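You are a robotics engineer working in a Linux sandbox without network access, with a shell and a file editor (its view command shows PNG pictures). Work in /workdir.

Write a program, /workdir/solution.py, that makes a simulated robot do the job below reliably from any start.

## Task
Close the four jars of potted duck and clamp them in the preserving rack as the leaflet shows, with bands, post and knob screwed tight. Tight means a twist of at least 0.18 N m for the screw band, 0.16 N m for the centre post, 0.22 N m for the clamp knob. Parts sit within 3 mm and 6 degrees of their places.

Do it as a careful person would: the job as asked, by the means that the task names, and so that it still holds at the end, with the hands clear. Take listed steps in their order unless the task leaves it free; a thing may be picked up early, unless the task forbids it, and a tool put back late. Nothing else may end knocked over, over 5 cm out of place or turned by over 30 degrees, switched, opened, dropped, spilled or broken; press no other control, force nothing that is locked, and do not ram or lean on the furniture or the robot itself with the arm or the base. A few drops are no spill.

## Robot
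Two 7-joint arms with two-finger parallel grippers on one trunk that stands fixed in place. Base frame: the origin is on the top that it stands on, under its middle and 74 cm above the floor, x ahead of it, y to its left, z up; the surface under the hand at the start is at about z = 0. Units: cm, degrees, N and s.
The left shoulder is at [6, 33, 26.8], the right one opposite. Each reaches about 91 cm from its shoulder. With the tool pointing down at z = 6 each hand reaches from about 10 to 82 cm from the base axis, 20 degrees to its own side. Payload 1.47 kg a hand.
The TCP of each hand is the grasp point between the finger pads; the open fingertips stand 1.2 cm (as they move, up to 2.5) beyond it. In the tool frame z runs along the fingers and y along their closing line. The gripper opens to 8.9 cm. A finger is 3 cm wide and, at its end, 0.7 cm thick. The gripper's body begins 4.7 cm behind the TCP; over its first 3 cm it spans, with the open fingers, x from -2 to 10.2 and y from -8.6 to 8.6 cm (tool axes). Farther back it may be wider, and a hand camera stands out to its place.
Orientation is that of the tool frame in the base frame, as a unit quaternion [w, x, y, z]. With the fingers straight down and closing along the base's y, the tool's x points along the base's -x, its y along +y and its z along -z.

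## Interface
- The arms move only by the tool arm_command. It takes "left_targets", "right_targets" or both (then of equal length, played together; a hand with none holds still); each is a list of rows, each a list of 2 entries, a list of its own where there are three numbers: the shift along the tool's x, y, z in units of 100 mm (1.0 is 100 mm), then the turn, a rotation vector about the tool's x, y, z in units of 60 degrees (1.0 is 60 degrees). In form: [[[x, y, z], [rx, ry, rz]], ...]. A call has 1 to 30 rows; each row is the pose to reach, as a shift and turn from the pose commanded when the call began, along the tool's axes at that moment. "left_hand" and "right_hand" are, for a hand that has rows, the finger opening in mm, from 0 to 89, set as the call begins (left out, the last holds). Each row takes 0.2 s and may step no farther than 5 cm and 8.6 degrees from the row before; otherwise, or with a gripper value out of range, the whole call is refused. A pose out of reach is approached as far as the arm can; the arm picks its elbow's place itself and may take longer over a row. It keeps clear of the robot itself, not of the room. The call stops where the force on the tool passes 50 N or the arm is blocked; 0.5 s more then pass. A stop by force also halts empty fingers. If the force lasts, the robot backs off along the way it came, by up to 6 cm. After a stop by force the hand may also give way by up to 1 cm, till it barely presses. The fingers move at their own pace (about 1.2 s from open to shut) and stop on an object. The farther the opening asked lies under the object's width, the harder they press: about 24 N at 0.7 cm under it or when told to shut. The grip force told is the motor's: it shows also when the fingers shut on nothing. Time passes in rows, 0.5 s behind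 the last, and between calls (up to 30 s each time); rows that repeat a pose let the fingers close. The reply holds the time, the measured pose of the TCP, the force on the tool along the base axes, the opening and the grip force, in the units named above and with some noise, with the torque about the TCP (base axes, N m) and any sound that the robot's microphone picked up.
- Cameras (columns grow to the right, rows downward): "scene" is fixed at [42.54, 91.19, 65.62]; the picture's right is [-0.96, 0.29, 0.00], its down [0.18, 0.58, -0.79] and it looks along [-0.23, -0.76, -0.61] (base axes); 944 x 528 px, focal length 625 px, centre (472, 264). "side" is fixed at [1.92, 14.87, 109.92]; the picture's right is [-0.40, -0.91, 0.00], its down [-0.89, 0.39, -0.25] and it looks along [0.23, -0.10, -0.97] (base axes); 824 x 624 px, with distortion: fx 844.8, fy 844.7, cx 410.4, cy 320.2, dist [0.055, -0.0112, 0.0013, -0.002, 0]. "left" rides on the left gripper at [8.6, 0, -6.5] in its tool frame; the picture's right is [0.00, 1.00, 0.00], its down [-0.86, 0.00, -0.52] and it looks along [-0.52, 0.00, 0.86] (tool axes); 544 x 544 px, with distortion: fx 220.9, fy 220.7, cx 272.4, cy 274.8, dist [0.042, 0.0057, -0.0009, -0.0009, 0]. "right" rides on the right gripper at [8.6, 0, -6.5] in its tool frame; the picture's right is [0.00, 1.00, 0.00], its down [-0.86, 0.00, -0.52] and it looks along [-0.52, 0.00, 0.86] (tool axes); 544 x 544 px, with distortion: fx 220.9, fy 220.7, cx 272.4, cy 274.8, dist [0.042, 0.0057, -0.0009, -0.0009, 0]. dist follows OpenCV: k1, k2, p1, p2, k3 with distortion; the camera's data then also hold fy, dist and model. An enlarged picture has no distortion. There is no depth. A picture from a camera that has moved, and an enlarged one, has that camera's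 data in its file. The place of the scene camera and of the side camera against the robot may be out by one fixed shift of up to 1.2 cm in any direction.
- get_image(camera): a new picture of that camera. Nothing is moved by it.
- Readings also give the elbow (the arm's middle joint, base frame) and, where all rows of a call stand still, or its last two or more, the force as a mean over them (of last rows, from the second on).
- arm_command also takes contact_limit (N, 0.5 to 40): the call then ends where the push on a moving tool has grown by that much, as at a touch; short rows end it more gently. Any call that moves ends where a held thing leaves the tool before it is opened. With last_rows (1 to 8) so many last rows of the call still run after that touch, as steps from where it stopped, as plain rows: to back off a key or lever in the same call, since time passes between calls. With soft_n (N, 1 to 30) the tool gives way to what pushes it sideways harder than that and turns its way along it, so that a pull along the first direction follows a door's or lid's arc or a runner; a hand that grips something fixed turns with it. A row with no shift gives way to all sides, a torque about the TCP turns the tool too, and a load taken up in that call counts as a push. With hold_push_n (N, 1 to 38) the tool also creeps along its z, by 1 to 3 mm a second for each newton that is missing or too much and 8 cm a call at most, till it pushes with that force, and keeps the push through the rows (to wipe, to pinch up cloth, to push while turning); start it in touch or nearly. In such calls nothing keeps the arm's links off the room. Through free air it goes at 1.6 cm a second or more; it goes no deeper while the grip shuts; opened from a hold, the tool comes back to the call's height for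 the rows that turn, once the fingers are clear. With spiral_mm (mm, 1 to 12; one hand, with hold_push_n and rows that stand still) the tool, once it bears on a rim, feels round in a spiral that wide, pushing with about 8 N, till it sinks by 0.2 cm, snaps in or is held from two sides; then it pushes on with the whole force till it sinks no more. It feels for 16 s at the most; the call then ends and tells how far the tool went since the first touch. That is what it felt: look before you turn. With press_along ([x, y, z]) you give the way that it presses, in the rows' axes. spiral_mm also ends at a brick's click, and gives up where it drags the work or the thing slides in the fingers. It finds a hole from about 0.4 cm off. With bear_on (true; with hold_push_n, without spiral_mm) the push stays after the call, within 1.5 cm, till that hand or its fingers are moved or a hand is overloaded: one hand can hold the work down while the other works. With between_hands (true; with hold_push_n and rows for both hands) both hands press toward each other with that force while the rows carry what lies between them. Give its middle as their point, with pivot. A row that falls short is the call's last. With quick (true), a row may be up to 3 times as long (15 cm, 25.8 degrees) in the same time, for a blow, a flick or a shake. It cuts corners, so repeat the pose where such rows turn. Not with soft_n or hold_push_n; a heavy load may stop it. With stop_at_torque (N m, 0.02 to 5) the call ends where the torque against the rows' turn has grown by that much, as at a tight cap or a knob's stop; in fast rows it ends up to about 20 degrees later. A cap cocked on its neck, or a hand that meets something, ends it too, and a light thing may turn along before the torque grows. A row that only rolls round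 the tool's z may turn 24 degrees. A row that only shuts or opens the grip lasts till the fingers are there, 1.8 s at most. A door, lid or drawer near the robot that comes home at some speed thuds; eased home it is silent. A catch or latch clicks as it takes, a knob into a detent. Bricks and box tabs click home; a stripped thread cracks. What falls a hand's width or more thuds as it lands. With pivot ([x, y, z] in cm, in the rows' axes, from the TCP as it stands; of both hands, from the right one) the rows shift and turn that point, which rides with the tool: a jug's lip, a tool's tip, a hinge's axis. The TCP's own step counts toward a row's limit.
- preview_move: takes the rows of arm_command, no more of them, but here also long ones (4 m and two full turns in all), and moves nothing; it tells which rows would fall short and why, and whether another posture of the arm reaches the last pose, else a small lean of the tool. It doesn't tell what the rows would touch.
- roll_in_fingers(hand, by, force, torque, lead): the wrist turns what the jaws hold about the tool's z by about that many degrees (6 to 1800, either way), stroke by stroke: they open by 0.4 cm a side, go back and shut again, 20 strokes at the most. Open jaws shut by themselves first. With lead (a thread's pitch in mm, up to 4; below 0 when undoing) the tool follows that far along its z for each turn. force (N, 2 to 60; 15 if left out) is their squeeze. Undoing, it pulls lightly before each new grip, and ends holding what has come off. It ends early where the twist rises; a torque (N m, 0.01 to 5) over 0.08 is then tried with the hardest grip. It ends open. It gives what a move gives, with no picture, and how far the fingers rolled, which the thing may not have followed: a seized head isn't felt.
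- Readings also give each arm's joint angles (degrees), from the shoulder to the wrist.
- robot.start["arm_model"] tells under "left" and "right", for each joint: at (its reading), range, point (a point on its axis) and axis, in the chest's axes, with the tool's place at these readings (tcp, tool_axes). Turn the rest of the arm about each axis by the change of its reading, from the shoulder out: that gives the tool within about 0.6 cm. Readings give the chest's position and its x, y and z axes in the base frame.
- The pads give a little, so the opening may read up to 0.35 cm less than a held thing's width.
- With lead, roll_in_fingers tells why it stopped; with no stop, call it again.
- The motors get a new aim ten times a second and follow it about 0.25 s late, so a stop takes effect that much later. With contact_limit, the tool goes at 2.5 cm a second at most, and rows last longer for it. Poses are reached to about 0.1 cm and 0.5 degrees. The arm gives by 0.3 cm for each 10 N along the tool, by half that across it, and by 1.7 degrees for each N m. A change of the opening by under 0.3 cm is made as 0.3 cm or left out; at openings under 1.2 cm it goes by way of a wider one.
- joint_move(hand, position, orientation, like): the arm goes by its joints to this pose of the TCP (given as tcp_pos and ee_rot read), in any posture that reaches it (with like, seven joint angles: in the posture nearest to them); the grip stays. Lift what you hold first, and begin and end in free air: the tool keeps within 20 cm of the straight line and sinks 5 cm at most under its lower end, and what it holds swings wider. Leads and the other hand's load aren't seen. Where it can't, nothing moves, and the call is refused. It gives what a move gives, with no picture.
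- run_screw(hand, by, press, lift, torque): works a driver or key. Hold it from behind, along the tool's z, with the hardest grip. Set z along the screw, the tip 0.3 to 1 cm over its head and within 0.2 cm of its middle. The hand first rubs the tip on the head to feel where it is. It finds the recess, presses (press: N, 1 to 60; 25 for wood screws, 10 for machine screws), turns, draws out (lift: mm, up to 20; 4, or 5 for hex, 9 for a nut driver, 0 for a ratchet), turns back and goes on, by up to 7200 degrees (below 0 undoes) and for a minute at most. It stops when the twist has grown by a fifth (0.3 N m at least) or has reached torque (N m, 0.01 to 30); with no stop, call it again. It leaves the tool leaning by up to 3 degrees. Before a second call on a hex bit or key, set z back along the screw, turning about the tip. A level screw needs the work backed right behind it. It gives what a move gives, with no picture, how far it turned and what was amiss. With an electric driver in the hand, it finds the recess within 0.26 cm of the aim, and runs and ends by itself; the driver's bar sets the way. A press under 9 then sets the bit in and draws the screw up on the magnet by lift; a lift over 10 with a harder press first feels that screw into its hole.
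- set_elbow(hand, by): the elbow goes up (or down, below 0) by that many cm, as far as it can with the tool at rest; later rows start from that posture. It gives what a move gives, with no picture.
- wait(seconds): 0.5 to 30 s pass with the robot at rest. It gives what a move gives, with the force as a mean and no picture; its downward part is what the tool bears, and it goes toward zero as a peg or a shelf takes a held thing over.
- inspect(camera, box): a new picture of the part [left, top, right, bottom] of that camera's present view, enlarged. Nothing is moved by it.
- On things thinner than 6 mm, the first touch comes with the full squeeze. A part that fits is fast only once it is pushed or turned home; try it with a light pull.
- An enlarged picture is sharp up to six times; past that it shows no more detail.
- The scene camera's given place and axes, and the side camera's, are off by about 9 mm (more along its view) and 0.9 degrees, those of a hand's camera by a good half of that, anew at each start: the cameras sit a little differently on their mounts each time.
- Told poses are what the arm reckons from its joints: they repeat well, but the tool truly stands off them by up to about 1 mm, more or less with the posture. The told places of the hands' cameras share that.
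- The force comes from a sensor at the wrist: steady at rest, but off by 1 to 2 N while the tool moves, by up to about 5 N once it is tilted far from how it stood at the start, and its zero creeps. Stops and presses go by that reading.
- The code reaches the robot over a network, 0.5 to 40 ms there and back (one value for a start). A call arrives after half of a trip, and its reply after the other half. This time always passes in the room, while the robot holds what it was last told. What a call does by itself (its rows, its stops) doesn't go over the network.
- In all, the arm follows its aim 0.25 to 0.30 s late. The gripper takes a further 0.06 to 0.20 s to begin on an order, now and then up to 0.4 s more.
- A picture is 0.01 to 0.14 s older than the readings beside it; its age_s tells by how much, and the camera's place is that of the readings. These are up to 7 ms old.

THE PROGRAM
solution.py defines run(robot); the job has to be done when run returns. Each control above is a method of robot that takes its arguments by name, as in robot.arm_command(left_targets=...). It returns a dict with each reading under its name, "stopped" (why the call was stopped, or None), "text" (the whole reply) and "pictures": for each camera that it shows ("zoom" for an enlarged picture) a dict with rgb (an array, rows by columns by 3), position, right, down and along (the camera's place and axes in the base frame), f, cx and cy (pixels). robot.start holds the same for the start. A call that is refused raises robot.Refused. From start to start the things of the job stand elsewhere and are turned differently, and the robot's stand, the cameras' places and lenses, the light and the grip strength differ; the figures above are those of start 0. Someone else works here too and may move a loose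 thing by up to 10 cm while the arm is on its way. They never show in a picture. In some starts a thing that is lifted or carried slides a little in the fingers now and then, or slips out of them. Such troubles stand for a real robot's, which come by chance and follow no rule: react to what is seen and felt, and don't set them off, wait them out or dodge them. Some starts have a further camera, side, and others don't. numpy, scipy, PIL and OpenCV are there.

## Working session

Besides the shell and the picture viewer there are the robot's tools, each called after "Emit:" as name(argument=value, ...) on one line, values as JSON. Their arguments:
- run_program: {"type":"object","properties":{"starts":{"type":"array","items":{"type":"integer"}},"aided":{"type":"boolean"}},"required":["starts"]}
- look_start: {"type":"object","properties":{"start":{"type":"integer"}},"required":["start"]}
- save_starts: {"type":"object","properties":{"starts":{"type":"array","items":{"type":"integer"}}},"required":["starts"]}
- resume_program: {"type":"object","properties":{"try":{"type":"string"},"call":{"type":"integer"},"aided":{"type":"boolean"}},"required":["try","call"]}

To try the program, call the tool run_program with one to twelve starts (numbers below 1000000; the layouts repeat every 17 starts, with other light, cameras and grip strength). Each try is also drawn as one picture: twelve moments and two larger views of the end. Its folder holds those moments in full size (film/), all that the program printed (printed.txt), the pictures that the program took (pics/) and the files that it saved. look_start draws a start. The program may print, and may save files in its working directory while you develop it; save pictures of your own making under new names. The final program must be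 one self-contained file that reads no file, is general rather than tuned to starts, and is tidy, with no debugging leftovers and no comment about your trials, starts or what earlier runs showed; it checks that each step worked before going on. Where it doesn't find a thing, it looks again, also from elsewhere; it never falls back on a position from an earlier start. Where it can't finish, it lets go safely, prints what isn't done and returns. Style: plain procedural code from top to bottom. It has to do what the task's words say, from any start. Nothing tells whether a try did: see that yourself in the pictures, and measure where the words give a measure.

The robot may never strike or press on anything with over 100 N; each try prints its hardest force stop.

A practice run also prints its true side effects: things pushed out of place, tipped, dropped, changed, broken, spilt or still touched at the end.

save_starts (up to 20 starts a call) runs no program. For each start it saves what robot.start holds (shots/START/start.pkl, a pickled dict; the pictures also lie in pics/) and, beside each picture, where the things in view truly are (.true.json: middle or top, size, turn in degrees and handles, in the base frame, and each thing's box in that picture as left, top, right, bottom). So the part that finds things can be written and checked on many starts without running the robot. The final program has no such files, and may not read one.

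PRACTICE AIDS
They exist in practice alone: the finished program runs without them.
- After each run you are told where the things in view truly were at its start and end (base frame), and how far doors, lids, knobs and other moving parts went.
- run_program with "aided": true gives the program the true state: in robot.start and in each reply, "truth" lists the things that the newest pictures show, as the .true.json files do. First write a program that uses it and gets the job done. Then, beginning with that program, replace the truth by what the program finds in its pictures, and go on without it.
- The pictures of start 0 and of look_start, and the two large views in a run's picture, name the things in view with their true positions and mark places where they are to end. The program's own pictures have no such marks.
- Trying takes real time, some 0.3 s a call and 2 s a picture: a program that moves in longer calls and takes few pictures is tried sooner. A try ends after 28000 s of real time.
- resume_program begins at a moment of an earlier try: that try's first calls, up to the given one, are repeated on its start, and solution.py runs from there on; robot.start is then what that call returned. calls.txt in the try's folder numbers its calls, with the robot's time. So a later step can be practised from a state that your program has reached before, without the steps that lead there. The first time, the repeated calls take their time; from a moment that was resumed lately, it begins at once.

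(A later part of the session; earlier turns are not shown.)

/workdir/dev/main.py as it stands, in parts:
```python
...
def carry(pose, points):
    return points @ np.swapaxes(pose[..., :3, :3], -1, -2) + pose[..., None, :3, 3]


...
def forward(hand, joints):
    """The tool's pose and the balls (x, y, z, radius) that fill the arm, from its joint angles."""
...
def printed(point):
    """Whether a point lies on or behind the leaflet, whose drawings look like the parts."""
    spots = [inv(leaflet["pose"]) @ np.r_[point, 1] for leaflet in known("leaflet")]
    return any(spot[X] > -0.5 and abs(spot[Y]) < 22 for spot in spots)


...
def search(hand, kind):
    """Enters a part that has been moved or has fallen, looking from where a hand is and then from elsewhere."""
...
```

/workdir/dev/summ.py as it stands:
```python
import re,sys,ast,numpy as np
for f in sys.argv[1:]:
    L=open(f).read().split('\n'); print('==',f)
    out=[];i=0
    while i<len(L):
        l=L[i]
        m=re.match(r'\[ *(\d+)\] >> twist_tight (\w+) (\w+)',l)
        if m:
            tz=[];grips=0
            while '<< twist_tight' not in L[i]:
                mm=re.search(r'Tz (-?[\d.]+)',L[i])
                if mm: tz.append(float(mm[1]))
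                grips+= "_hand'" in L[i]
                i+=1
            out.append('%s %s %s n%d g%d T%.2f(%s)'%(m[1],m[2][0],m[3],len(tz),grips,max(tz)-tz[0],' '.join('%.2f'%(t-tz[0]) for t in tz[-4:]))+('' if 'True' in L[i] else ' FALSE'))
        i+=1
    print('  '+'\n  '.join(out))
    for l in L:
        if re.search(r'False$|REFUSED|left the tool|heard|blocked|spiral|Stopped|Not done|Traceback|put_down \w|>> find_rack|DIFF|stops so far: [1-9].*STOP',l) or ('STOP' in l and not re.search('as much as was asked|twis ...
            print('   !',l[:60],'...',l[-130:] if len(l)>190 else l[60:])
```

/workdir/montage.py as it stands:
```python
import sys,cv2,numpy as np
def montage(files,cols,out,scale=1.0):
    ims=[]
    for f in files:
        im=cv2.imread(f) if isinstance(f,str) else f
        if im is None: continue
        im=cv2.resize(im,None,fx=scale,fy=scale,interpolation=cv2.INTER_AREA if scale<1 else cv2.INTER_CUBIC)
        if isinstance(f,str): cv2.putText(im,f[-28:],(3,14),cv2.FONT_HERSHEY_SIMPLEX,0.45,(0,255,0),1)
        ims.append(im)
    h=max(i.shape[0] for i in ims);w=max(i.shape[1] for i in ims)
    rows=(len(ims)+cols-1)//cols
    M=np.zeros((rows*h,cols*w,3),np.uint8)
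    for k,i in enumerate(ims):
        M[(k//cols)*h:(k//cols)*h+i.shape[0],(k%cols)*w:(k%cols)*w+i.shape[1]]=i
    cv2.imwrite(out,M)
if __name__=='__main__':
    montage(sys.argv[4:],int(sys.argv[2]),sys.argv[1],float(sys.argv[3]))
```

```bash
cd /workdir && python montage.py v/m.png 4 0.6 runs/025_start0/fit218_lid.jpg runs/025_start0/fit226_lid.jpg runs/025_start0/fit222_lid.jpg runs/025_start8/fit353_lid.jpg
```

```text
(no output)
```

View /workdir/v/m.png

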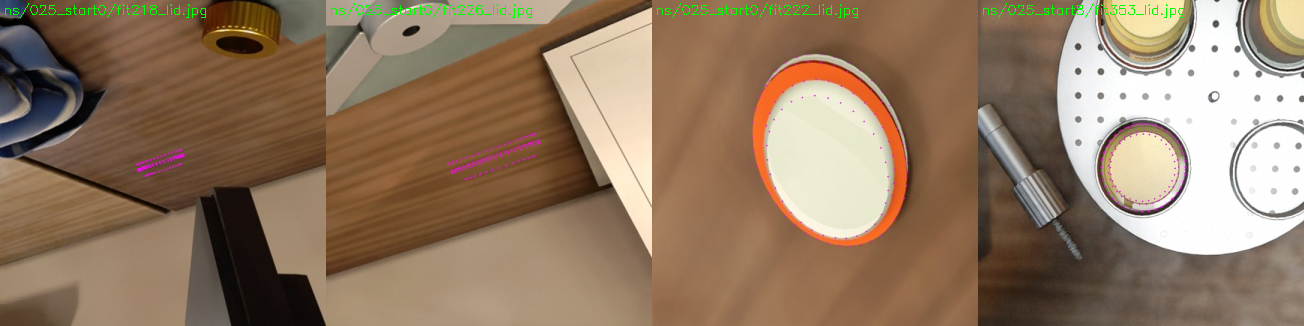

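```bash
cd /workdir && awk '/\[1247\] >> pick_up/{p=1} p{print} /\[1323\] INSTALL/{if(p)exit}' runs/025_start8/printed.txt | grep -v "TRUTH" | sed -E "s/ q \[[^]]*\]//" | cut -c1-200 | tail -42
```

```text
[1290] REFUSED joint_move {'hand': 'left', 'position': [31.9, 29.2, 22.0], 'orientation': [-0.47771513339041655, -0.2228963280963027, 0.8395217296963738, -0.13156269843147242], 'like': [-53.6, 9.0, 45
[1291] arm_c l  [35.98, 15.93, 26.02] gap 5.17 F [-0.2, -1.1, -2.5] Tz 0.01   
[1291] REFUSED joint_move {'hand': 'left', 'position': [31.9, 29.2, 22.0], 'orientation': [-0.47771513339041655, -0.2228963280963027, 0.8395217296963738, -0.13156269843147242], 'like': [-53.6, 9.0, 45
[1292] arm_c l  [36.07, 16.03, 26.02] gap 5.17 F [-0.1, -0.9, -2.9] Tz 0.0   
[1293] joint r  [28.03, -73.99, 36.0] gap 6.4 F [-0.1, 0.1, 0.3] Tz -0.02   
[1293] REFUSED joint_move {'hand': 'left', 'position': [39.7, 29.4, 22.0], 'orientation': [-0.4564558361359778, -0.3305689937734289, 0.8032456959528815, -0.1927914986357007], 'like': [-24.3, 15.4, 10.
[1294] arm_c l  [35.96, 15.95, 25.97] gap 5.17 F [-0.1, -0.7, -2.6] Tz 0.01   
[1294] REFUSED joint_move {'hand': 'left', 'position': [39.7, 29.4, 22.0], 'orientation': [-0.4564558361359778, -0.3305689937734289, 0.8032456959528815, -0.1927914986357007], 'like': [-24.3, 15.4, 10.
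[1294] arm_c l  [35.97, 16.01, 26.02] gap 5.17 F [0.0, -1.0, -2.6] Tz 0.02   
[1294] REFUSED joint_move {'hand': 'left', 'position': [39.7, 29.4, 22.0], 'orientation': [-0.4564558361359778, -0.3305689937734289, 0.8032456959528815, -0.1927914986357007], 'like': [-24.3, 15.4, 10.
[1295] arm_c l  [36.05, 16.05, 25.96] gap 5.17 F [0.0, -0.9, -2.8] Tz 0.02   
[1296] joint r  [28.04, -73.99, 36.0] gap 6.4 F [0.1, 0.1, 0.4] Tz -0.02   
[1296] REFUSED joint_move {'hand': 'left', 'position': [28.0, 24.9, 22.0], 'orientation': [-0.4908005922648871, -0.11140984444691217, 0.861433313885365, -0.06808282398100987], 'like': [-49.5, 4.4, 52.
[1297] arm_c l  [35.95, 15.99, 26.04] gap 5.17 F [-0.1, -0.8, -2.7] Tz 0.02   
[1297] REFUSED joint_move {'hand': 'left', 'position': [28.0, 24.9, 22.0], 'orientation': [-0.4908005922648871, -0.11140984444691217, 0.861433313885365, -0.06808282398100987], 'like': [-49.5, 4.4, 52.
[1298] arm_c l  [36.04, 15.92, 25.99] gap 5.17 F [-0.2, -0.5, -2.8] Tz 0.0   
[1298] REFUSED joint_move {'hand': 'left', 'position': [28.0, 24.9, 22.0], 'orientation': [-0.4908005922648871, -0.11140984444691217, 0.861433313885365, -0.06808282398100987], 'like': [-49.5, 4.4, 52.
[1298] arm_c l  [36.03, 16.09, 26.05] gap 5.17 F [-0.4, -0.7, -2.9] Tz -0.01   
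[1300] joint r  [28.04, -73.99, 36.0] gap 6.4 F [0.0, 0.1, 0.4] Tz -0.02   
[1300] REFUSED joint_move {'hand': 'left', 'position': [43.4, 25.6, 22.0], 'orientation': [-0.42738645297178574, -0.43258553231605196, 0.7532259056498548, -0.25072158284637064], 'like': [-10.3, 13.2, 
[1300] arm_c l  [35.98, 16.0, 25.98] gap 5.17 F [0.0, -0.9, -2.8] Tz 0.03   
[1300] REFUSED joint_move {'hand': 'left', 'position': [43.4, 25.6, 22.0], 'orientation': [-0.42738645297178574, -0.43258553231605196, 0.7532259056498548, -0.25072158284637064], 'like': [-10.3, 13.2, 
[1301] arm_c l  [35.99, 16.0, 25.98] gap 5.17 F [0.0, -0.8, -2.8] Tz 0.03   
[1301] REFUSED joint_move {'hand': 'left', 'position': [43.4, 25.6, 22.0], 'orientation': [-0.42738645297178574, -0.43258553231605196, 0.7532259056498548, -0.25072158284637064], 'like': [-10.3, 13.2, 
[1302] arm_c l  [35.99, 16.0, 25.98] gap 5.17 F [0.0, -0.8, -2.7] Tz 0.03   
[1303] joint r  [28.04, -73.99, 36.0] gap 6.4 F [0.0, 0.1, 0.4] Tz -0.02   
[1304] joint l  [35.85, 31.93, 21.98] gap 5.17 F [-0.3, -0.4, -1.8] Tz -0.03   
[1311] arm_c l {'contact_limit': 5} [35.86, 31.97, 7.69] gap 5.17 F [-0.2, -0.3, -2.0] Tz -0.04   
[1315] arm_c l {'contact_limit': 4} [35.88, 31.92, 6.01] gap 5.17 F [0.0, -0.2, 0.5] Tz -0.01  STOP stopped in row 19 (left hand): the force on the tool changed by as much as was asked; the commanded 
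[1316] arm_c l {'left_hand': 64.0} [35.87, 31.92, 6.0] gap 6.4 F [0.0, -0.2, 0.1] Tz -0.01   
[1318] arm_c l  [40.34, 29.4, 9.03] gap 6.4 F [0.2, 0.1, -0.2] Tz 0.04   
[1318] << put_down 
[1318] >> find_rack_again 
[1319] joint r  [28.03, -73.99, 36.0] gap 6.4 F [0.0, 0.2, 0.5] Tz -0.02   
[1320] arm_c l  [40.31, 29.41, 22.08] gap 6.4 F [-0.2, -0.2, -0.2] Tz -0.03   
[1323] joint l  [23.01, 16.0, 44.04] gap 6.4 F [-0.2, -0.9, -0.1] Tz 0.03   
[1323] >> look_around left ['rack']
[1323]   fit#322 rack [33.68 10.73  0.01] lean 0.4 score 0.71 delta [ 0.01 -0.02 -0.01 -0.02  0.14  0.01] TRUE off [-0.08 -0.03  0.64] tilt 0 yaw -91.0
[1323]   fit#323 rack [33.69 10.73  0.01] lean 0.2 score 0.71 delta [ 0.02 -0.02 -0.01 -0.03 -0.24 -0.01] TRUE off [-0.08 -0.03  0.64] tilt 0 yaw -91.0
[1323] << look_around 
[1323] << find_rack_again 
[1323] INSTALL FAILED jar the jar could not be put in its place
```

```bash
cd /workdir && python dev/summ.py runs/025_start{0,3,5}/printed.txt | grep -v "pass_over\|REFUSED\|put_down\|set_on False" | cut -c1-220; for s in 0 3 5 8; do grep -E "<< lower_onto|>> install" runs/025_start$s/printed.txt | awk '{printf "%s ", $NF}'; echo; done; grep -c spiral runs/025_start*/printed.txt
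```

```text
== runs/025_start0/printed.txt
  1584 r band n6 g1 T0.37(0.20 0.25 0.22 0.37)
  1639 r band n4 g1 T0.38(0.00 0.04 0.22 0.38)
  1696 l band n4 g1 T0.34(0.00 -0.09 0.19 0.34)
   ! [ 406] arm_c l {'left_hand': 64.0} [21.33, 39.14, 21.99] q [ ... -37, -47, 6, 154, 8, 92, 10] gap 6.43 F [-0.2, 0.2, -0.1] Tz 0.0   heard: thud
   ! [ 723] arm_c r {'right_hand': 57.0} [7.16, -13.12, 21.98] q  ... [107, -32, -2, 148, -15, 92, -26] gap 5.71 F [0.4, -0.1, 0.5] Tz -0.02   heard: thud
   ! [ 842] arm_c l {'left_hand': 63.0} [32.79, 4.46, 22.04] q [5 ... 4, -14, -7, 133, -2, 61, -57] gap 6.28 F [0.2, 0.5, -0.2] Tz -0.01   heard: thud
   ! [ 996] arm_c r {'right_hand': 63.0} [27.61, 2.47, 21.95] q [ ... 41, -10, 17, 128, 2, 61, -138] gap 6.28 F [0.4, -0.2, 0.2] Tz -0.01   heard: thud
   ! [1250] arm_c r {'right_hand': 63.0} [28.79, 11.06, 27.08] q  ... [24, -10, 21, 153, 130, 67, -75] gap 6.31 F [-0.4, 0.2, -4.2] Tz -0.03   heard: thud
   ! [1251] arm_c r {'right_hand': 43.0} [28.84, 11.03, 27.1] q [ ... 24, -10, 21, 152, 129, 67, -74] gap 4.32 F [-0.4, 0.2, -4.1] Tz -0.04   heard: thud, thud
   ! [1389] << pick_up False ... 
   ! [1418] << pick_up False ... 
   ! [1446] << pick_up False ... 
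== runs/025_start3/printed.txt
  334 r post n4 g1 T0.26(0.00 0.01 0.21 0.26)
  1709 r band n5 g1 T0.27(0.01 0.11 0.12 0.27)
  1762 r band n5 g1 T0.37(-0.06 0.14 0.23 0.37)
  1821 l band n4 g1 T0.27(0.00 0.06 0.19 0.27)
  1871 l band n4 g1 T0.41(0.00 0.02 0.21 0.41)
   ! [ 426] arm_c l {'left_hand': 64.0} [39.6, 22.95, 21.94] q [3 ... , -23, 12, 140, 6, 62, -18] gap 6.45 F [0.1, 0.2, 0.2] Tz -0.01   heard: thud
   ! [ 459] << pick_up False ... 
   ! [ 606] << pick_up False ... 
   ! [ 732] arm_c r {'right_hand': 57.0} [34.46, 3.62, 22.02] q [ ... 48, -1, 4, 119, 0, 62, -128] gap 5.64 F [-0.6, 0.7, 0.5] Tz 0.01   heard: thud
   ! [ 837] << pick_up False ... 
   ! [ 933] arm_c l {'left_hand': 57.0} [34.97, 5.74, 21.98] q [4 ... 4, -13, -1, 132, 0, 61, -61] gap 5.72 F [-0.3, -0.1, 0.6] Tz 0.01   heard: thud
   ! [1058] joint l  [27.89, 74.02, 35.99] q [-34, -3, -27, 98, - ... 1, 84, 1] gap 5.72 F [-0.1, 0.5, 0.6] Tz -0.01  DIFF 18  
   ! [1063] << pick_up False ... 
   ! [1070] joint l  [28.01, 73.95, 35.96] q [-34, -3, -27, 98, - ... 1, 84, 1] gap 5.72 F [-0.2, 0.3, 0.7] Tz 0.0  DIFF 18  
   ! [1093] joint l  [28.0, 73.95, 35.95] q [-34, -3, -27, 98, -1 ... , 84, 1] gap 5.72 F [0.0, 0.6, 0.6] Tz 0.0  DIFF 18  
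   ! [1112] joint l  [28.0, 73.95, 35.95] q [-34, -3, -27, 98, -1 ... , 84, 1] gap 5.72 F [-0.1, 0.5, 0.7] Tz 0.0  DIFF 18  
   ! [1169] joint l  [28.0, 73.95, 35.96] q [-34, -3, -27, 98, -1 ... , 84, 1] gap 5.72 F [-0.2, 0.5, 0.6] Tz 0.0  DIFF 18  
   ! [1193] joint l  [28.0, 73.95, 35.95] q [-34, -3, -27, 98, -1 ... , 84, 1] gap 5.72 F [-0.2, 0.4, 0.6] Tz 0.0  DIFF 18  
   ! [1213] joint l  [28.0, 73.95, 35.96] q [-34, -3, -27, 98, -1 ... , 84, 1] gap 5.72 F [-0.2, 0.6, 0.5] Tz -0.01  DIFF 18  
   ! [1270] joint l  [28.0, 73.95, 35.95] q [-34, -3, -27, 98, -1 ... , 84, 1] gap 5.72 F [-0.2, 0.5, 0.7] Tz -0.01  DIFF 18  
   ! [1293] joint l  [27.98, 73.98, 35.97] q [-34, -3, -27, 98, - ... 1, 84, 1] gap 5.72 F [-0.1, 0.5, 0.4] Tz -0.01  DIFF 18  
   ! [1295] arm_c r {'right_hand': 63.0} [39.32, -21.61, 21.94] q ...  [2, -23, 15, 140, 6, 62, -106] gap 6.32 F [-0.2, 1.2, 0.8] Tz 0.0   heard: thud
   ! [1312] joint l  [27.98, 73.97, 35.97] q [-34, -3, -27, 98, - ... 1, 84, 1] gap 5.72 F [-0.2, 0.6, 0.8] Tz -0.01  DIFF 18  
   ! [1335] joint l  [27.98, 73.97, 35.97] q [-34, -3, -27, 98, - ... 1, 84, 1] gap 5.72 F [0.0, 0.5, 0.5] Tz -0.01  DIFF 18  
   ! [1340] joint l  [27.98, 73.97, 35.97] q [-34, -3, -27, 98, - ... 1, 84, 1] gap 5.72 F [0.0, 0.5, 0.5] Tz 0.0  DIFF 18  
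   ! [1366] joint l  [27.98, 73.97, 35.97] q [-34, -3, -27, 98, - ... 1, 84, 1] gap 5.72 F [0.1, 0.4, 0.6] Tz -0.01  DIFF 18  
   ! [1390] joint l  [27.98, 73.97, 35.97] q [-34, -3, -27, 98, - ... 1, 84, 1] gap 5.72 F [-0.2, 0.5, 0.6] Tz -0.01  DIFF 18  
   ! [1395] joint l  [27.98, 73.98, 35.97] q [-34, -3, -27, 98, - ... 1, 84, 1] gap 5.72 F [-0.2, 0.4, 0.8] Tz -0.02  DIFF 18  
   ! [1511] arm_c r {'hold_push_n': 6, 'spiral_mm': 3, 'press_alo ... , 14, -6, 123, 2, 43, -38] gap 5.07 F [-1.3, -4.7, 9.0] Tz -0.01   the right tool went since the first touch: [-0.09, 0.18, -0.02]
   ! [1862] joint l  [43.88, 5.91, 21.99] q [51, 0, -16, 119, 0,  ... 62, 154] gap 6.32 F [-0.2, 0.7, 0.7] Tz -0.02  DIFF 46  
   ! [1966] arm_c r {'right_hand': 50.0} [49.72, -22.55, 21.97] q ...  [-10, 1, 23, 116, 1, 68, 13] gap 4.99 F [0.2, 1.3, 0.8] Tz 0.0   heard: thud
   ! [2034] << pick_up False ... 
   ! Traceback (most recent call last): ... 
== runs/025_start5/printed.txt
  1577 r band n7 g1 T0.30(0.20 0.18 0.16 0.30)
  1635 r band n6 g1 T0.28(0.19 0.25 0.23 0.28)
  1694 l band n4 g1 T0.27(0.00 -0.02 0.15 0.27)
  1741 l band n5 g1 T0.33(0.05 0.09 0.25 0.33)
   ! [   4] joint r  [27.92, -74.04, 35.98] q [-67, -2, 5, 98, 0, ...  84, 0] gap 8.89 F [-0.1, 0.0, 0.3] Tz 0.0  DIFF 17  
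   ! [  14] joint r  [28.0, -74.04, 36.0] q [-67, -2, 5, 98, 0, 8 ... 4, 0] gap 8.89 F [0.0, 0.2, 0.2] Tz 0.0  DIFF 17  
   ! [  20] joint r  [28.0, -74.04, 36.0] q [-67, -2, 5, 98, 0, 8 ... 4, 0] gap 8.89 F [0.0, 0.0, 0.3] Tz 0.0  DIFF 17  
   ! [  26] joint r  [28.0, -74.04, 36.0] q [-67, -2, 5, 98, 0, 8 ... 4, 0] gap 8.89 F [0.0, 0.0, 0.4] Tz 0.0  DIFF 17  
   ! [  31] joint r  [28.0, -74.04, 36.0] q [-67, -2, 5, 98, 0, 8 ... 4, 0] gap 8.89 F [0.0, 0.2, 0.3] Tz 0.0  DIFF 17  
   ! [  38] joint r  [27.99, -74.04, 36.0] q [-67, -2, 5, 98, 0,  ... 84, 0] gap 8.89 F [0.1, 0.1, 0.3] Tz 0.0  DIFF 17  
   ! [ 171] << pick_up False ... 
   ! [ 208] arm_c l {'left_hand': 37.0} [36.46, 20.74, 22.03] q [ ... -17, -34, 34, 144, 19, 66, -70] gap 3.69 F [0.1, -0.2, -0.3] Tz 0.0   heard: thud
   ! [ 473] arm_c l {'left_hand': 57.0} [34.14, 9.74, 21.94] q [4 ... 5, -20, -5, 138, -2, 61, 26] gap 5.74 F [0.0, -0.2, 0.0] Tz 0.0   heard: thud
   ! [ 580] arm_c r {'right_hand': 57.0} [19.4, 0.13, 22.03] q [6 ... 4, -21, 3, 139, 1, 62, 7] gap 5.74 F [-0.4, 0.2, -0.6] Tz 0.03   heard: thud
   ! [ 664] joint l  [28.04, 74.05, 36.0] q [-38, -2, -23, 98, -1 ... , 85, 1] gap 5.74 F [0.2, -0.7, -0.4] Tz 0.0  DIFF 15  
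   ! [ 693] joint l  [28.0, 73.97, 36.02] q [-38, -2, -23, 98, -1 ... , 85, 1] gap 5.74 F [0.1, -1.1, -0.3] Tz -0.01  DIFF 15  
   ! [ 708] << pick_up False ... 
   ! [ 804] arm_c r {'right_hand': 57.0} [13.54, -7.1, 22.0] q [7 ... 6, -22, -5, 138, 2, 84, 11] gap 5.74 F [-0.4, 0.1, -0.5] Tz 0.05   heard: thud
   ! [ 920] << pick_up False ... 
   ! [ 957] arm_c l {'left_hand': 63.0} [45.94, -19.6, 21.97] q [ ... 52, 42, 2, 59, 0, 80, 38] gap 6.31 F [-0.1, -0.4, -0.6] Tz 0.0   heard: thud
   ! [1098] arm_c r {'right_hand': 63.0} [50.0, -8.18, 22.04] q [ ... 25, 19, 1, 92, 6, 83, 25] gap 6.31 F [-0.1, 0.3, -0.5] Tz 0.04   heard: thud
post jar True jar True jar True jar True lid True lid True lid True lid True band True band True band True band 
post True jar True jar True jar True jar True lid True lid True lid True lid True band True band True band True band True cross True knob 
post jar True jar True jar True jar True lid True lid True lid True lid True band True band True band True band True 
post jar False True jar True jar jar True lid True lid True lid True band True band True band True 
runs/025_start0/printed.txt:0
runs/025_start3/printed.txt:1
runs/025_start5/printed.txt:0
runs/025_start8/printed.txt:1
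```

```bash
cd /workdir && cat > dev/t_ref2.py <<'E'
import sys,re,glob,ast; sys.path.insert(0,'dev')
from main import *
np.set_printoptions(precision=0,suppress=True,linewidth=200)
rows=[]
for f in glob.glob('runs/02[0345]*/printed.txt'):
    last={}
    for l in open(f):
        m=re.search(r"REFUSED joint_move {'hand': '(\w+)'.*'like': (\[.*?\])} (.*)",l)
        if m and m[1][0] in last: rows.append((0,m[1],last[m[1][0]],ast.literal_eval(m[2])))
        m=re.match(r"\[ *\d+\] (joint|arm_c|roll_) (\w) .* q (\[.*?\])",l)
        if m:
            q=ast.literal_eval(m[3])
            if m[1]=='joint' and m[2] in last: rows.append((1,'left' if m[2]=='l' else 'right',last[m[2]],q))
            last[m[2]]=q
F=[]
for ok,h,a,b in rows:
    a,b=np.array(a,float),np.array(b,float)
    P,B=forward(h,np.linspace(a,b,25)); t=P[:,:3,3]
    d=t[-1]-t[0]; s=np.clip((t-t[0])@d/max(d@d,1e-6),0,1); bul=norm(t-t[0]-s[:,None]*d,axis=1).max()
    low=min(t[0,2],t[-1,2])
    cam=carry(P,np.array([[8.6,0,-6.7]]))[:,0]
    fl=carry(P,np.array([[0,0,-13.]]))[:,0]
    F.append((ok,abs(a-b)[6],bul,low-t[:,2].min(),low-cam[:,2].min(),low-B[:,3,2].min(),low-B[:,2,2].min(),norm(cam[:,None]-B[:,4:,:3],axis=2).min(),B[:,3,2].min()))
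F=np.array(F); names='ok dq7 bulge sink camsink w6sink wristsink camfore w6z'.split()
ok=F[:,0]==1
for i,n in enumerate(names): print(n,'accepted: min %.1f p1 %.1f p99 %.1f max %.1f'%(F[ok,i].min(),*np.percentile(F[ok,i],[1,99]),F[ok,i].max()))
print(names); seen=set()
for r,f in zip(rows,F):
    k=tuple(np.round(f/2))
    if not r[0] and k not in seen: seen.add(k); print(np.array2string(f,precision=1),r[1][0],np.array(r[3]))
E
python dev/t_ref2.py | cut -c1-150 | head -70
```

```text
ok accepted: min 1.0 p1 1.0 p99 1.0 max 1.0
dq7 accepted: min 0.0 p1 0.0 p99 253.5 max 301.0
bulge accepted: min 0.0 p1 0.0 p99 15.8 max 34.4
sink accepted: min 0.0 p1 0.0 p99 1.8 max 17.2
camsink accepted: min -10.8 p1 -10.1 p99 1.2 max 17.0
w6sink accepted: min -21.7 p1 -21.7 p99 -5.4 max 12.8
wristsink accepted: min -25.8 p1 -25.7 p99 -8.6 max 6.1
camfore accepted: min 15.6 p1 19.5 p99 30.9 max 32.0
w6z accepted: min 9.1 p1 27.3 p99 64.8 max 65.2
['ok', 'dq7', 'bulge', 'sink', 'camsink', 'w6sink', 'wristsink', 'camfore', 'w6z']
[  0.  123.5   3.9   0.   -0.8   3.9   0.2  17.2  17.9] l [  30.   31.  -15.  125.  103.  131. -122.]
[  0.  133.5   5.1   0.   -0.9   5.1   1.4  17.2  17.9] l [  30.   31.  -15.  125.  103.  131. -122.]
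[  0.  142.5   6.3   0.   -0.8   6.1   2.4  17.2  17.9] l [  30.   31.  -15.  125.  103.  131. -122.]
[  0.  193.5   9.3   0.    2.3   2.7  -1.5  19.1  19.4] l [ 24.  24.  -9. 132. 103. 121.  46.]
[  0.  185.5  10.    0.    3.5   3.9  -0.3  20.7  19.4] l [ 24.  24.  -9. 132. 103. 121.  46.]
[  0.  179.5  10.6   0.    4.5   4.8   0.6  22.2  19.4] l [ 24.  24.  -9. 132. 103. 121.  46.]
[  0.  112.5   6.4   0.9  -0.5   3.1  -1.   16.8  18.8] l [  29.   25.  -14.  132.  106.  125. -134.]
[  0.  122.5   8.1   0.6  -0.3   4.3   0.2  16.8  18.8] l [  29.   25.  -14.  132.  106.  125. -134.]
[  0.  132.5   9.    0.5  -0.    5.3   1.2  16.8  18.8] l [  29.   25.  -14.  132.  106.  125. -134.]
[  0.  142.5   5.6   1.6   4.2   2.2  -1.2  24.7  20. ] r [ 11.  37.   4. 108.  83. 130.  42.]
[  0.  153.5   3.6   0.7   3.5   1.9  -1.5  24.7  20. ] r [ 11.  37.   4. 108.  83. 130.  42.]
[  0.  160.5   2.4   0.6   4.4   3.5   0.   24.   20. ] r [ 11.  37.   4. 108.  83. 130.  42.]
[  0.  243.5  13.1   7.4  10.    4.8   1.2  17.5  18.1] r [  23.   30.   -7.  125.  100.  128. -124.]
[  0.  237.5  13.4   7.5  10.5   4.5   0.8  17.5  18.1] r [  23.   30.   -7.  125.  100.  128. -124.]
[  0.  130.5   2.    0.4   3.7  11.7   8.   17.5  18.1] r [  23.   30.   -7.  125.  100.  128. -124.]
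[ 0.  89.  10.2  1.6  2.   4.6  1.1 20.6 17.5] l [ 20.  31.  -4. 125. 100. 128.  56.]
[ 0.  99.  11.   1.5  3.5  6.1  2.6 19.8 17.5] l [ 20.  31.  -4. 125. 100. 128.  56.]
[  0.  109.   11.4   1.6   4.7   7.3   3.8  19.   17.5] l [ 20.  31.  -4. 125. 100. 128.  56.]
[  0.  127.5  10.3   6.3   8.9   5.1   1.5  24.2  17.9] r [ 18.  30.  -2. 126. 100. 126.  56.]
[ 0.  53.5  1.3  0.3 10.  11.6  8.  24.2 17.9] r [ 18.  30.  -2. 126. 100. 126.  56.]
[ 0.  60.5  1.3  0.   8.5 10.2  6.6 24.2 17.9] r [ 18.  30.  -2. 126. 100. 126.  56.]
[  0.  310.5   3.1   2.5   5.6  -9.8 -17.7  17.2  31.8] l [ -54.    9.   45.  121.   16.  108. -158.]
[  0.  306.5   2.7   2.1   5.2 -10.5 -18.4  17.5  32.5] l [ -54.    9.   45.  121.   16.  108. -158.]
[  0.  302.5   2.4   1.6   4.3 -10.9 -18.6  17.5  32.9] l [ -54.    9.   45.  121.   16.  108. -158.]
[  0.  296.5   4.7   1.8   3.9 -11.  -18.3  17.9  33.1] l [ -24.   15.   11.  110.   26.  107. -152.]
[  0.  307.    2.4   1.1   4.  -11.  -18.8  17.1  33. ] l [ -50.    4.   53.  125.   15.  109. -163.]
[  0.  307.    2.5   1.    3.8 -11.  -18.8  17.1  33. ] l [ -50.    4.   53.  125.   15.  109. -163.]
[  0.  289.    6.9   2.6   4.3 -11.  -17.9  18.3  33. ] l [ -10.   13.   -4.  114.   40.  100. -145.]
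[ 0.  40.  10.1  6.4  0.6  4.4 -0.6 23.1 17.4] l [  5.  25.   5. 133.  94. 113. -88.]
[ 0.  32.  11.4  6.4  0.1  6.1  1.2 23.1 17.4] l [  5.  25.   5. 133.  94. 113. -88.]
[ 0.  23.  13.8  6.3 -0.5  7.5  2.5 23.1 17.4] l [  5.  25.   5. 133.  94. 113. -88.]
[ 0.  55.5  3.3  0.   6.5 10.7  5.7 21.  15.8] r [ 13.  21.  -1. 146. 109. 116. 104.]
[ 0.  62.5  5.4  0.   6.8 10.7  5.7 21.  15.8] r [ 13.  21.  -1. 146. 109. 116. 104.]
[ 0.  70.5  4.5  0.   7.1 10.1  5.2 21.  15.8] r [ 13.  21.  -1. 146. 109. 116. 104.]
[  0.  204.5  10.8   5.3   7.7   6.3   1.4  20.8  15.7] r [  15.   22.   -2.  145.  110.  117. -106.]
[  0.  194.5  14.3   5.6   7.9   8.2   3.3  20.8  15.7] r [  15.   22.   -2.  145.  110.  117. -106.]
[  0.  185.5  16.5   6.5   8.6  10.4   5.5  20.8  15.7] r [  15.   22.   -2.  145.  110.  117. -106.]
[ 0.  91.5 11.7  6.2  9.8  6.3  1.4 27.1 15.7] l [ 23.  22. -10. 146. 111. 119. -14.]
[ 0.  49.5  3.7  0.   9.8 10.6  5.7 27.  15.7] l [ 23.  22. -10. 146. 111. 119. -14.]
[ 0.  41.5  4.4  0.   9.8 10.6  5.7 26.9 15.7] l [ 23.  22. -10. 146. 111. 119. -14.]
[  0.  141.5  10.8   5.2   6.1   6.3   1.3  23.9  15.7] r [ 14.  21.  -2. 145. 110. 116.  -0.]
[  0.  151.5  14.4   5.6   8.    8.2   3.3  23.   15.7] r [ 14.  21.  -2. 145. 110. 116.  -0.]
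[  0.  160.5  16.    6.2  10.2  10.4   5.4  22.2  15.7] r [ 14.  21.  -2. 145. 110. 116.  -0.]
[  0.  119.5  11.5   5.9   5.9   6.1   1.3  25.5  15.7] l [ 23.  21. -10. 146. 112. 119.   0.]
[ 0.  55.5  3.9  0.  10.5 10.8  5.9 25.9 15.7] l [ 23.  21. -10. 146. 112. 119.   0.]
[ 0.  62.5  4.7  0.  10.5 10.8  5.9 24.8 15.7] l [ 23.  21. -10. 146. 112. 119.   0.]
[ 0.  73.  11.3  6.2  9.4  6.5  1.6 22.5 15.5] l [ 13.  22.  -1. 145. 109. 117.  89.]
[ 0.  81.  12.8  6.5 10.1  8.1  3.2 22.5 15.5] l [ 13.  22.  -1. 145. 109. 117.  89.]
[ 0.  90.  15.7  6.5 10.6  9.7  4.8 22.5 15.5] l [ 13.  22.  -1. 145. 109. 117.  89.]
[ 0.  34.5 11.1  5.2  7.9  6.4  1.5 23.8 15.6] r [ 16.  22.  -3. 145. 110. 117.  74.]
[ 0.  44.5 14.6  5.6  8.9  8.2  3.3 23.8 15.6] r [ 16.  22.  -3. 145. 110. 117.  74.]
[ 0.  53.5 16.5  6.5 10.6 10.4  5.6 23.8 15.6] r [ 16.  22.  -3. 145. 110. 117.  74.]
[  0.  128.5  11.9   6.2   9.3   5.8   0.8  19.5  16.3] l [ 16.  20.  -1. 146. 112. 115. 120.]
[  0.  137.5  11.1   6.    9.4   6.7   1.8  19.5  16.3] l [ 16.  20.  -1. 146. 112. 115. 120.]
[  0.  147.5  12.5   5.9   9.5   7.7   2.8  19.5  16.3] l [ 16.  20.  -1. 146. 112. 115. 120.]
[ 0.  60.5  4.8  0.   4.1 11.1  6.3 17.9 15.7] r [ 15.  22.  -1. 144. 111. 117. 134.]
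[ 0.  66.5  4.4  0.   4.6 10.8  6.  17.9 15.7] r [ 15.  22.  -1. 144. 111. 117. 134.]
[ 0.  69.5  3.8  0.   4.7 10.2  5.4 17.9 15.7] r [ 15.  22.  -1. 144. 111. 117. 134.]
[  0.  202.5  12.6   6.4   9.9   5.9   1.   23.9  16.1] l [ 20.  21.  -5. 146. 112. 117. -60.]
[  0.  193.5  11.5   6.    9.8   7.    2.1  24.3  16.1] l [ 20.  21.  -5. 146. 112. 117. -60.]
```

```bash
cd /workdir && show(){ awk -v t=$2 '/>> pick_up/{buf=""} {buf=buf"\n"$0} /<< pick_up False/{if(substr($0,2,4)+0==t){print buf; exit}}' runs/025_start$1/printed.txt | grep -v "joint" | sed -E "s/ q \[[^]]*\]//; s/the force on the tool changed.*//; s/delta \[[^]]*\]//" | cut -c1-160; }; show 0 1389; show 3 606; show 3 837; show 3 1063; show 5 708; show 5 920
```

```text
[1378] >> pick_up left band [27.03 20.11 10.88] lean 169.7 pitch 180
[1385] arm_c l  [28.27, 11.88, 21.96] gap 6.36 F [-0.6, 1.3, 0.0] Tz -0.02   
[1389] arm_c l {'left_hand': 67.0} [27.3, 19.52, 22.05] gap 6.67 F [-0.3, 0.7, 0.0] Tz -0.01   
[1389]   fit#354 band [26.93 20.21  9.08] lean 169.7 score 0.30  TRUE off [-0.04  0.13 -0.25] tilt 0 yaw -79.0
[1389] << pick_up False

[ 584] >> pick_up left jar [50.84 27.    2.58] lean 89.8 pitch 120
[ 588] arm_c l  [34.47, 3.83, 21.94] gap 6.45 F [-0.1, -0.3, 0.6] Tz -0.01   
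[ 592] arm_c l {'left_hand': 68.0} [49.27, 26.2, 22.04] gap 6.84 F [-0.1, -0.3, 0.1] Tz 0.01   
[ 592]   fit#164 jar [50.75 27.07  2.6 ] lean 89.8 score 0.81  TRUE off [-0.06 -0.07 -0.01] tilt 90 yaw -180.0
[ 598] arm_c l {'contact_limit': 6} [49.1, 26.2, 8.6] gap 6.84 F [0.1, -0.1, 0.0] Tz -0.01   
[ 598]   fit#165 jar [50.76 27.06  2.6 ] lean 90.0 score 0.84  TRUE off [-0.06 -0.06  0.  ] tilt 90 yaw -180.0
[ 598]   fit#166 jar [50.76 27.06  2.6 ] lean 90.0 score 0.84  TRUE off [-0.06 -0.06 -0.  ] tilt 90 yaw -180.0
[ 600] arm_c l {'contact_limit': 6} [49.15, 26.32, 8.54] gap 6.84 F [0.4, -0.2, 0.0] Tz -0.03   
[ 604] arm_c l {'contact_limit': 5} [50.28, 23.63, 4.42] gap 6.84 F [-0.4, -0.4, 0.3] Tz -0.04  STOP stopped in row 19 (left hand): 
[ 606] arm_c l  [49.21, 26.28, 8.53] gap 6.84 F [-0.2, -0.8, 0.0] Tz 0.03   
[ 606] << pick_up False

[ 808] >> pick_up right lid [15.71 -4.75  0.63] lean 26.3 pitch 0
[ 821] arm_c l  [44.74, 14.52, 21.98] gap 5.64 F [-0.2, -0.4, 0.4] Tz -0.03   
[ 829] arm_c r {'right_hand': 61.0} [16.98, -2.83, 21.96] gap 6.03 F [-0.7, 1.2, 0.7] Tz 0.07   
[ 829]   fit#208 lid [15.55 -4.84  0.14] lean 26.3 score 0.62  TRUE off [-0.11 -0.1  -0.02] tilt 0 yaw 48.0
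[ 837] arm_c r {'contact_limit': 6} [16.75, -3.0, 4.76] gap 6.03 F [-0.9, 1.0, 0.8] Tz 0.08   
[ 837]   fit#209 lid [15.53 -4.7  -0.02] lean 0.1 score 0.79  TRUE off [0.07 0.   0.07] tilt 0 yaw 48.0
[ 837]   fit#210 lid [15.54 -4.7  -0.01] lean 0.1 score 0.83  TRUE off [0.06 0.   0.06] tilt 0 yaw 48.0
[ 837] << pick_up False

[1049] >> pick_up right band [33.34 -6.07  0.86] lean 0.1 pitch 0
[1056] arm_c l  [44.27, 5.59, 21.93] gap 5.72 F [-0.1, 0.2, 0.3] Tz -0.01   
[1063] arm_c r {'right_hand': 67.0} [33.37, -6.07, 21.97] gap 6.71 F [-0.1, 1.1, 0.6] Tz 0.0   
[1063]   fit#248 band [34.28 -7.27  0.96] lean 0.1 score 0.83  TRUE off [ 0.02 -0.03 -0.01] tilt 0 yaw 103.0
[1063] << pick_up False

[ 680] >> pick_up right lid [10.92  5.26  0.72] lean 23.7 pitch 0
[ 694] arm_c r  [31.81, 25.82, 22.03] gap 5.74 F [-0.8, -0.2, 0.0] Tz 0.02   
[ 700] arm_c r {'right_hand': 61.0} [12.76, 6.17, 22.03] gap 6.12 F [-0.9, 0.0, -0.3] Tz 0.06   
[ 700]   fit#227 lid [10.89  5.14  0.27] lean 23.7 score 0.52  TRUE off [-0.32 -0.15 -0.17] tilt 0 yaw 127.0
[ 708] arm_c r {'contact_limit': 6} [12.82, 6.01, 4.89] gap 6.12 F [-0.8, -0.2, -0.1] Tz 0.05   
[ 708]   fit#228 lid [10.88  5.16 -0.  ] lean 0.2 score 0.82  TRUE off [-0.08 -0.07  0.05] tilt 0 yaw 127.0
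[ 708]   fit#229 lid [10.9   5.18  0.01] lean 0.1 score 0.85  TRUE off [-0.1  -0.08  0.04] tilt 0 yaw 127.0
[ 708] << pick_up False

[ 893] >> pick_up left band [ 33.18 -11.68   0.87] lean 0.8 pitch 0
[ 902] arm_c r  [41.35, 18.5, 22.04] gap 5.74 F [-0.3, -0.3, -0.3] Tz 0.02   
[ 913] arm_c l {'left_hand': 67.0} [33.08, -11.71, 22.0] gap 6.73 F [-0.2, -0.7, 0.0] Tz 0.0   
[ 913]   fit#273 band [ 33.17 -11.67   0.69] lean 0.8 score 0.80  TRUE off [0.04 0.07 0.26] tilt 0 yaw 90.0
[ 920] arm_c l {'contact_limit': 6} [33.08, -11.65, 6.55] gap 6.73 F [0.0, -0.2, -0.3] Tz 0.0   
[ 920]   fit#274 band [ 33.9  -11.51   0.4 ] lean 5.6 score 0.06  TRUE off [ 5.   -1.21  0.55] tilt 0 yaw 90.0
[ 920]   fit#275 band [ 33.92 -11.5    0.44] lean 5.5 score 0.07  TRUE off [ 4.98 -1.22  0.51] tilt 0 yaw 90.0
[ 920] << pick_up False
```

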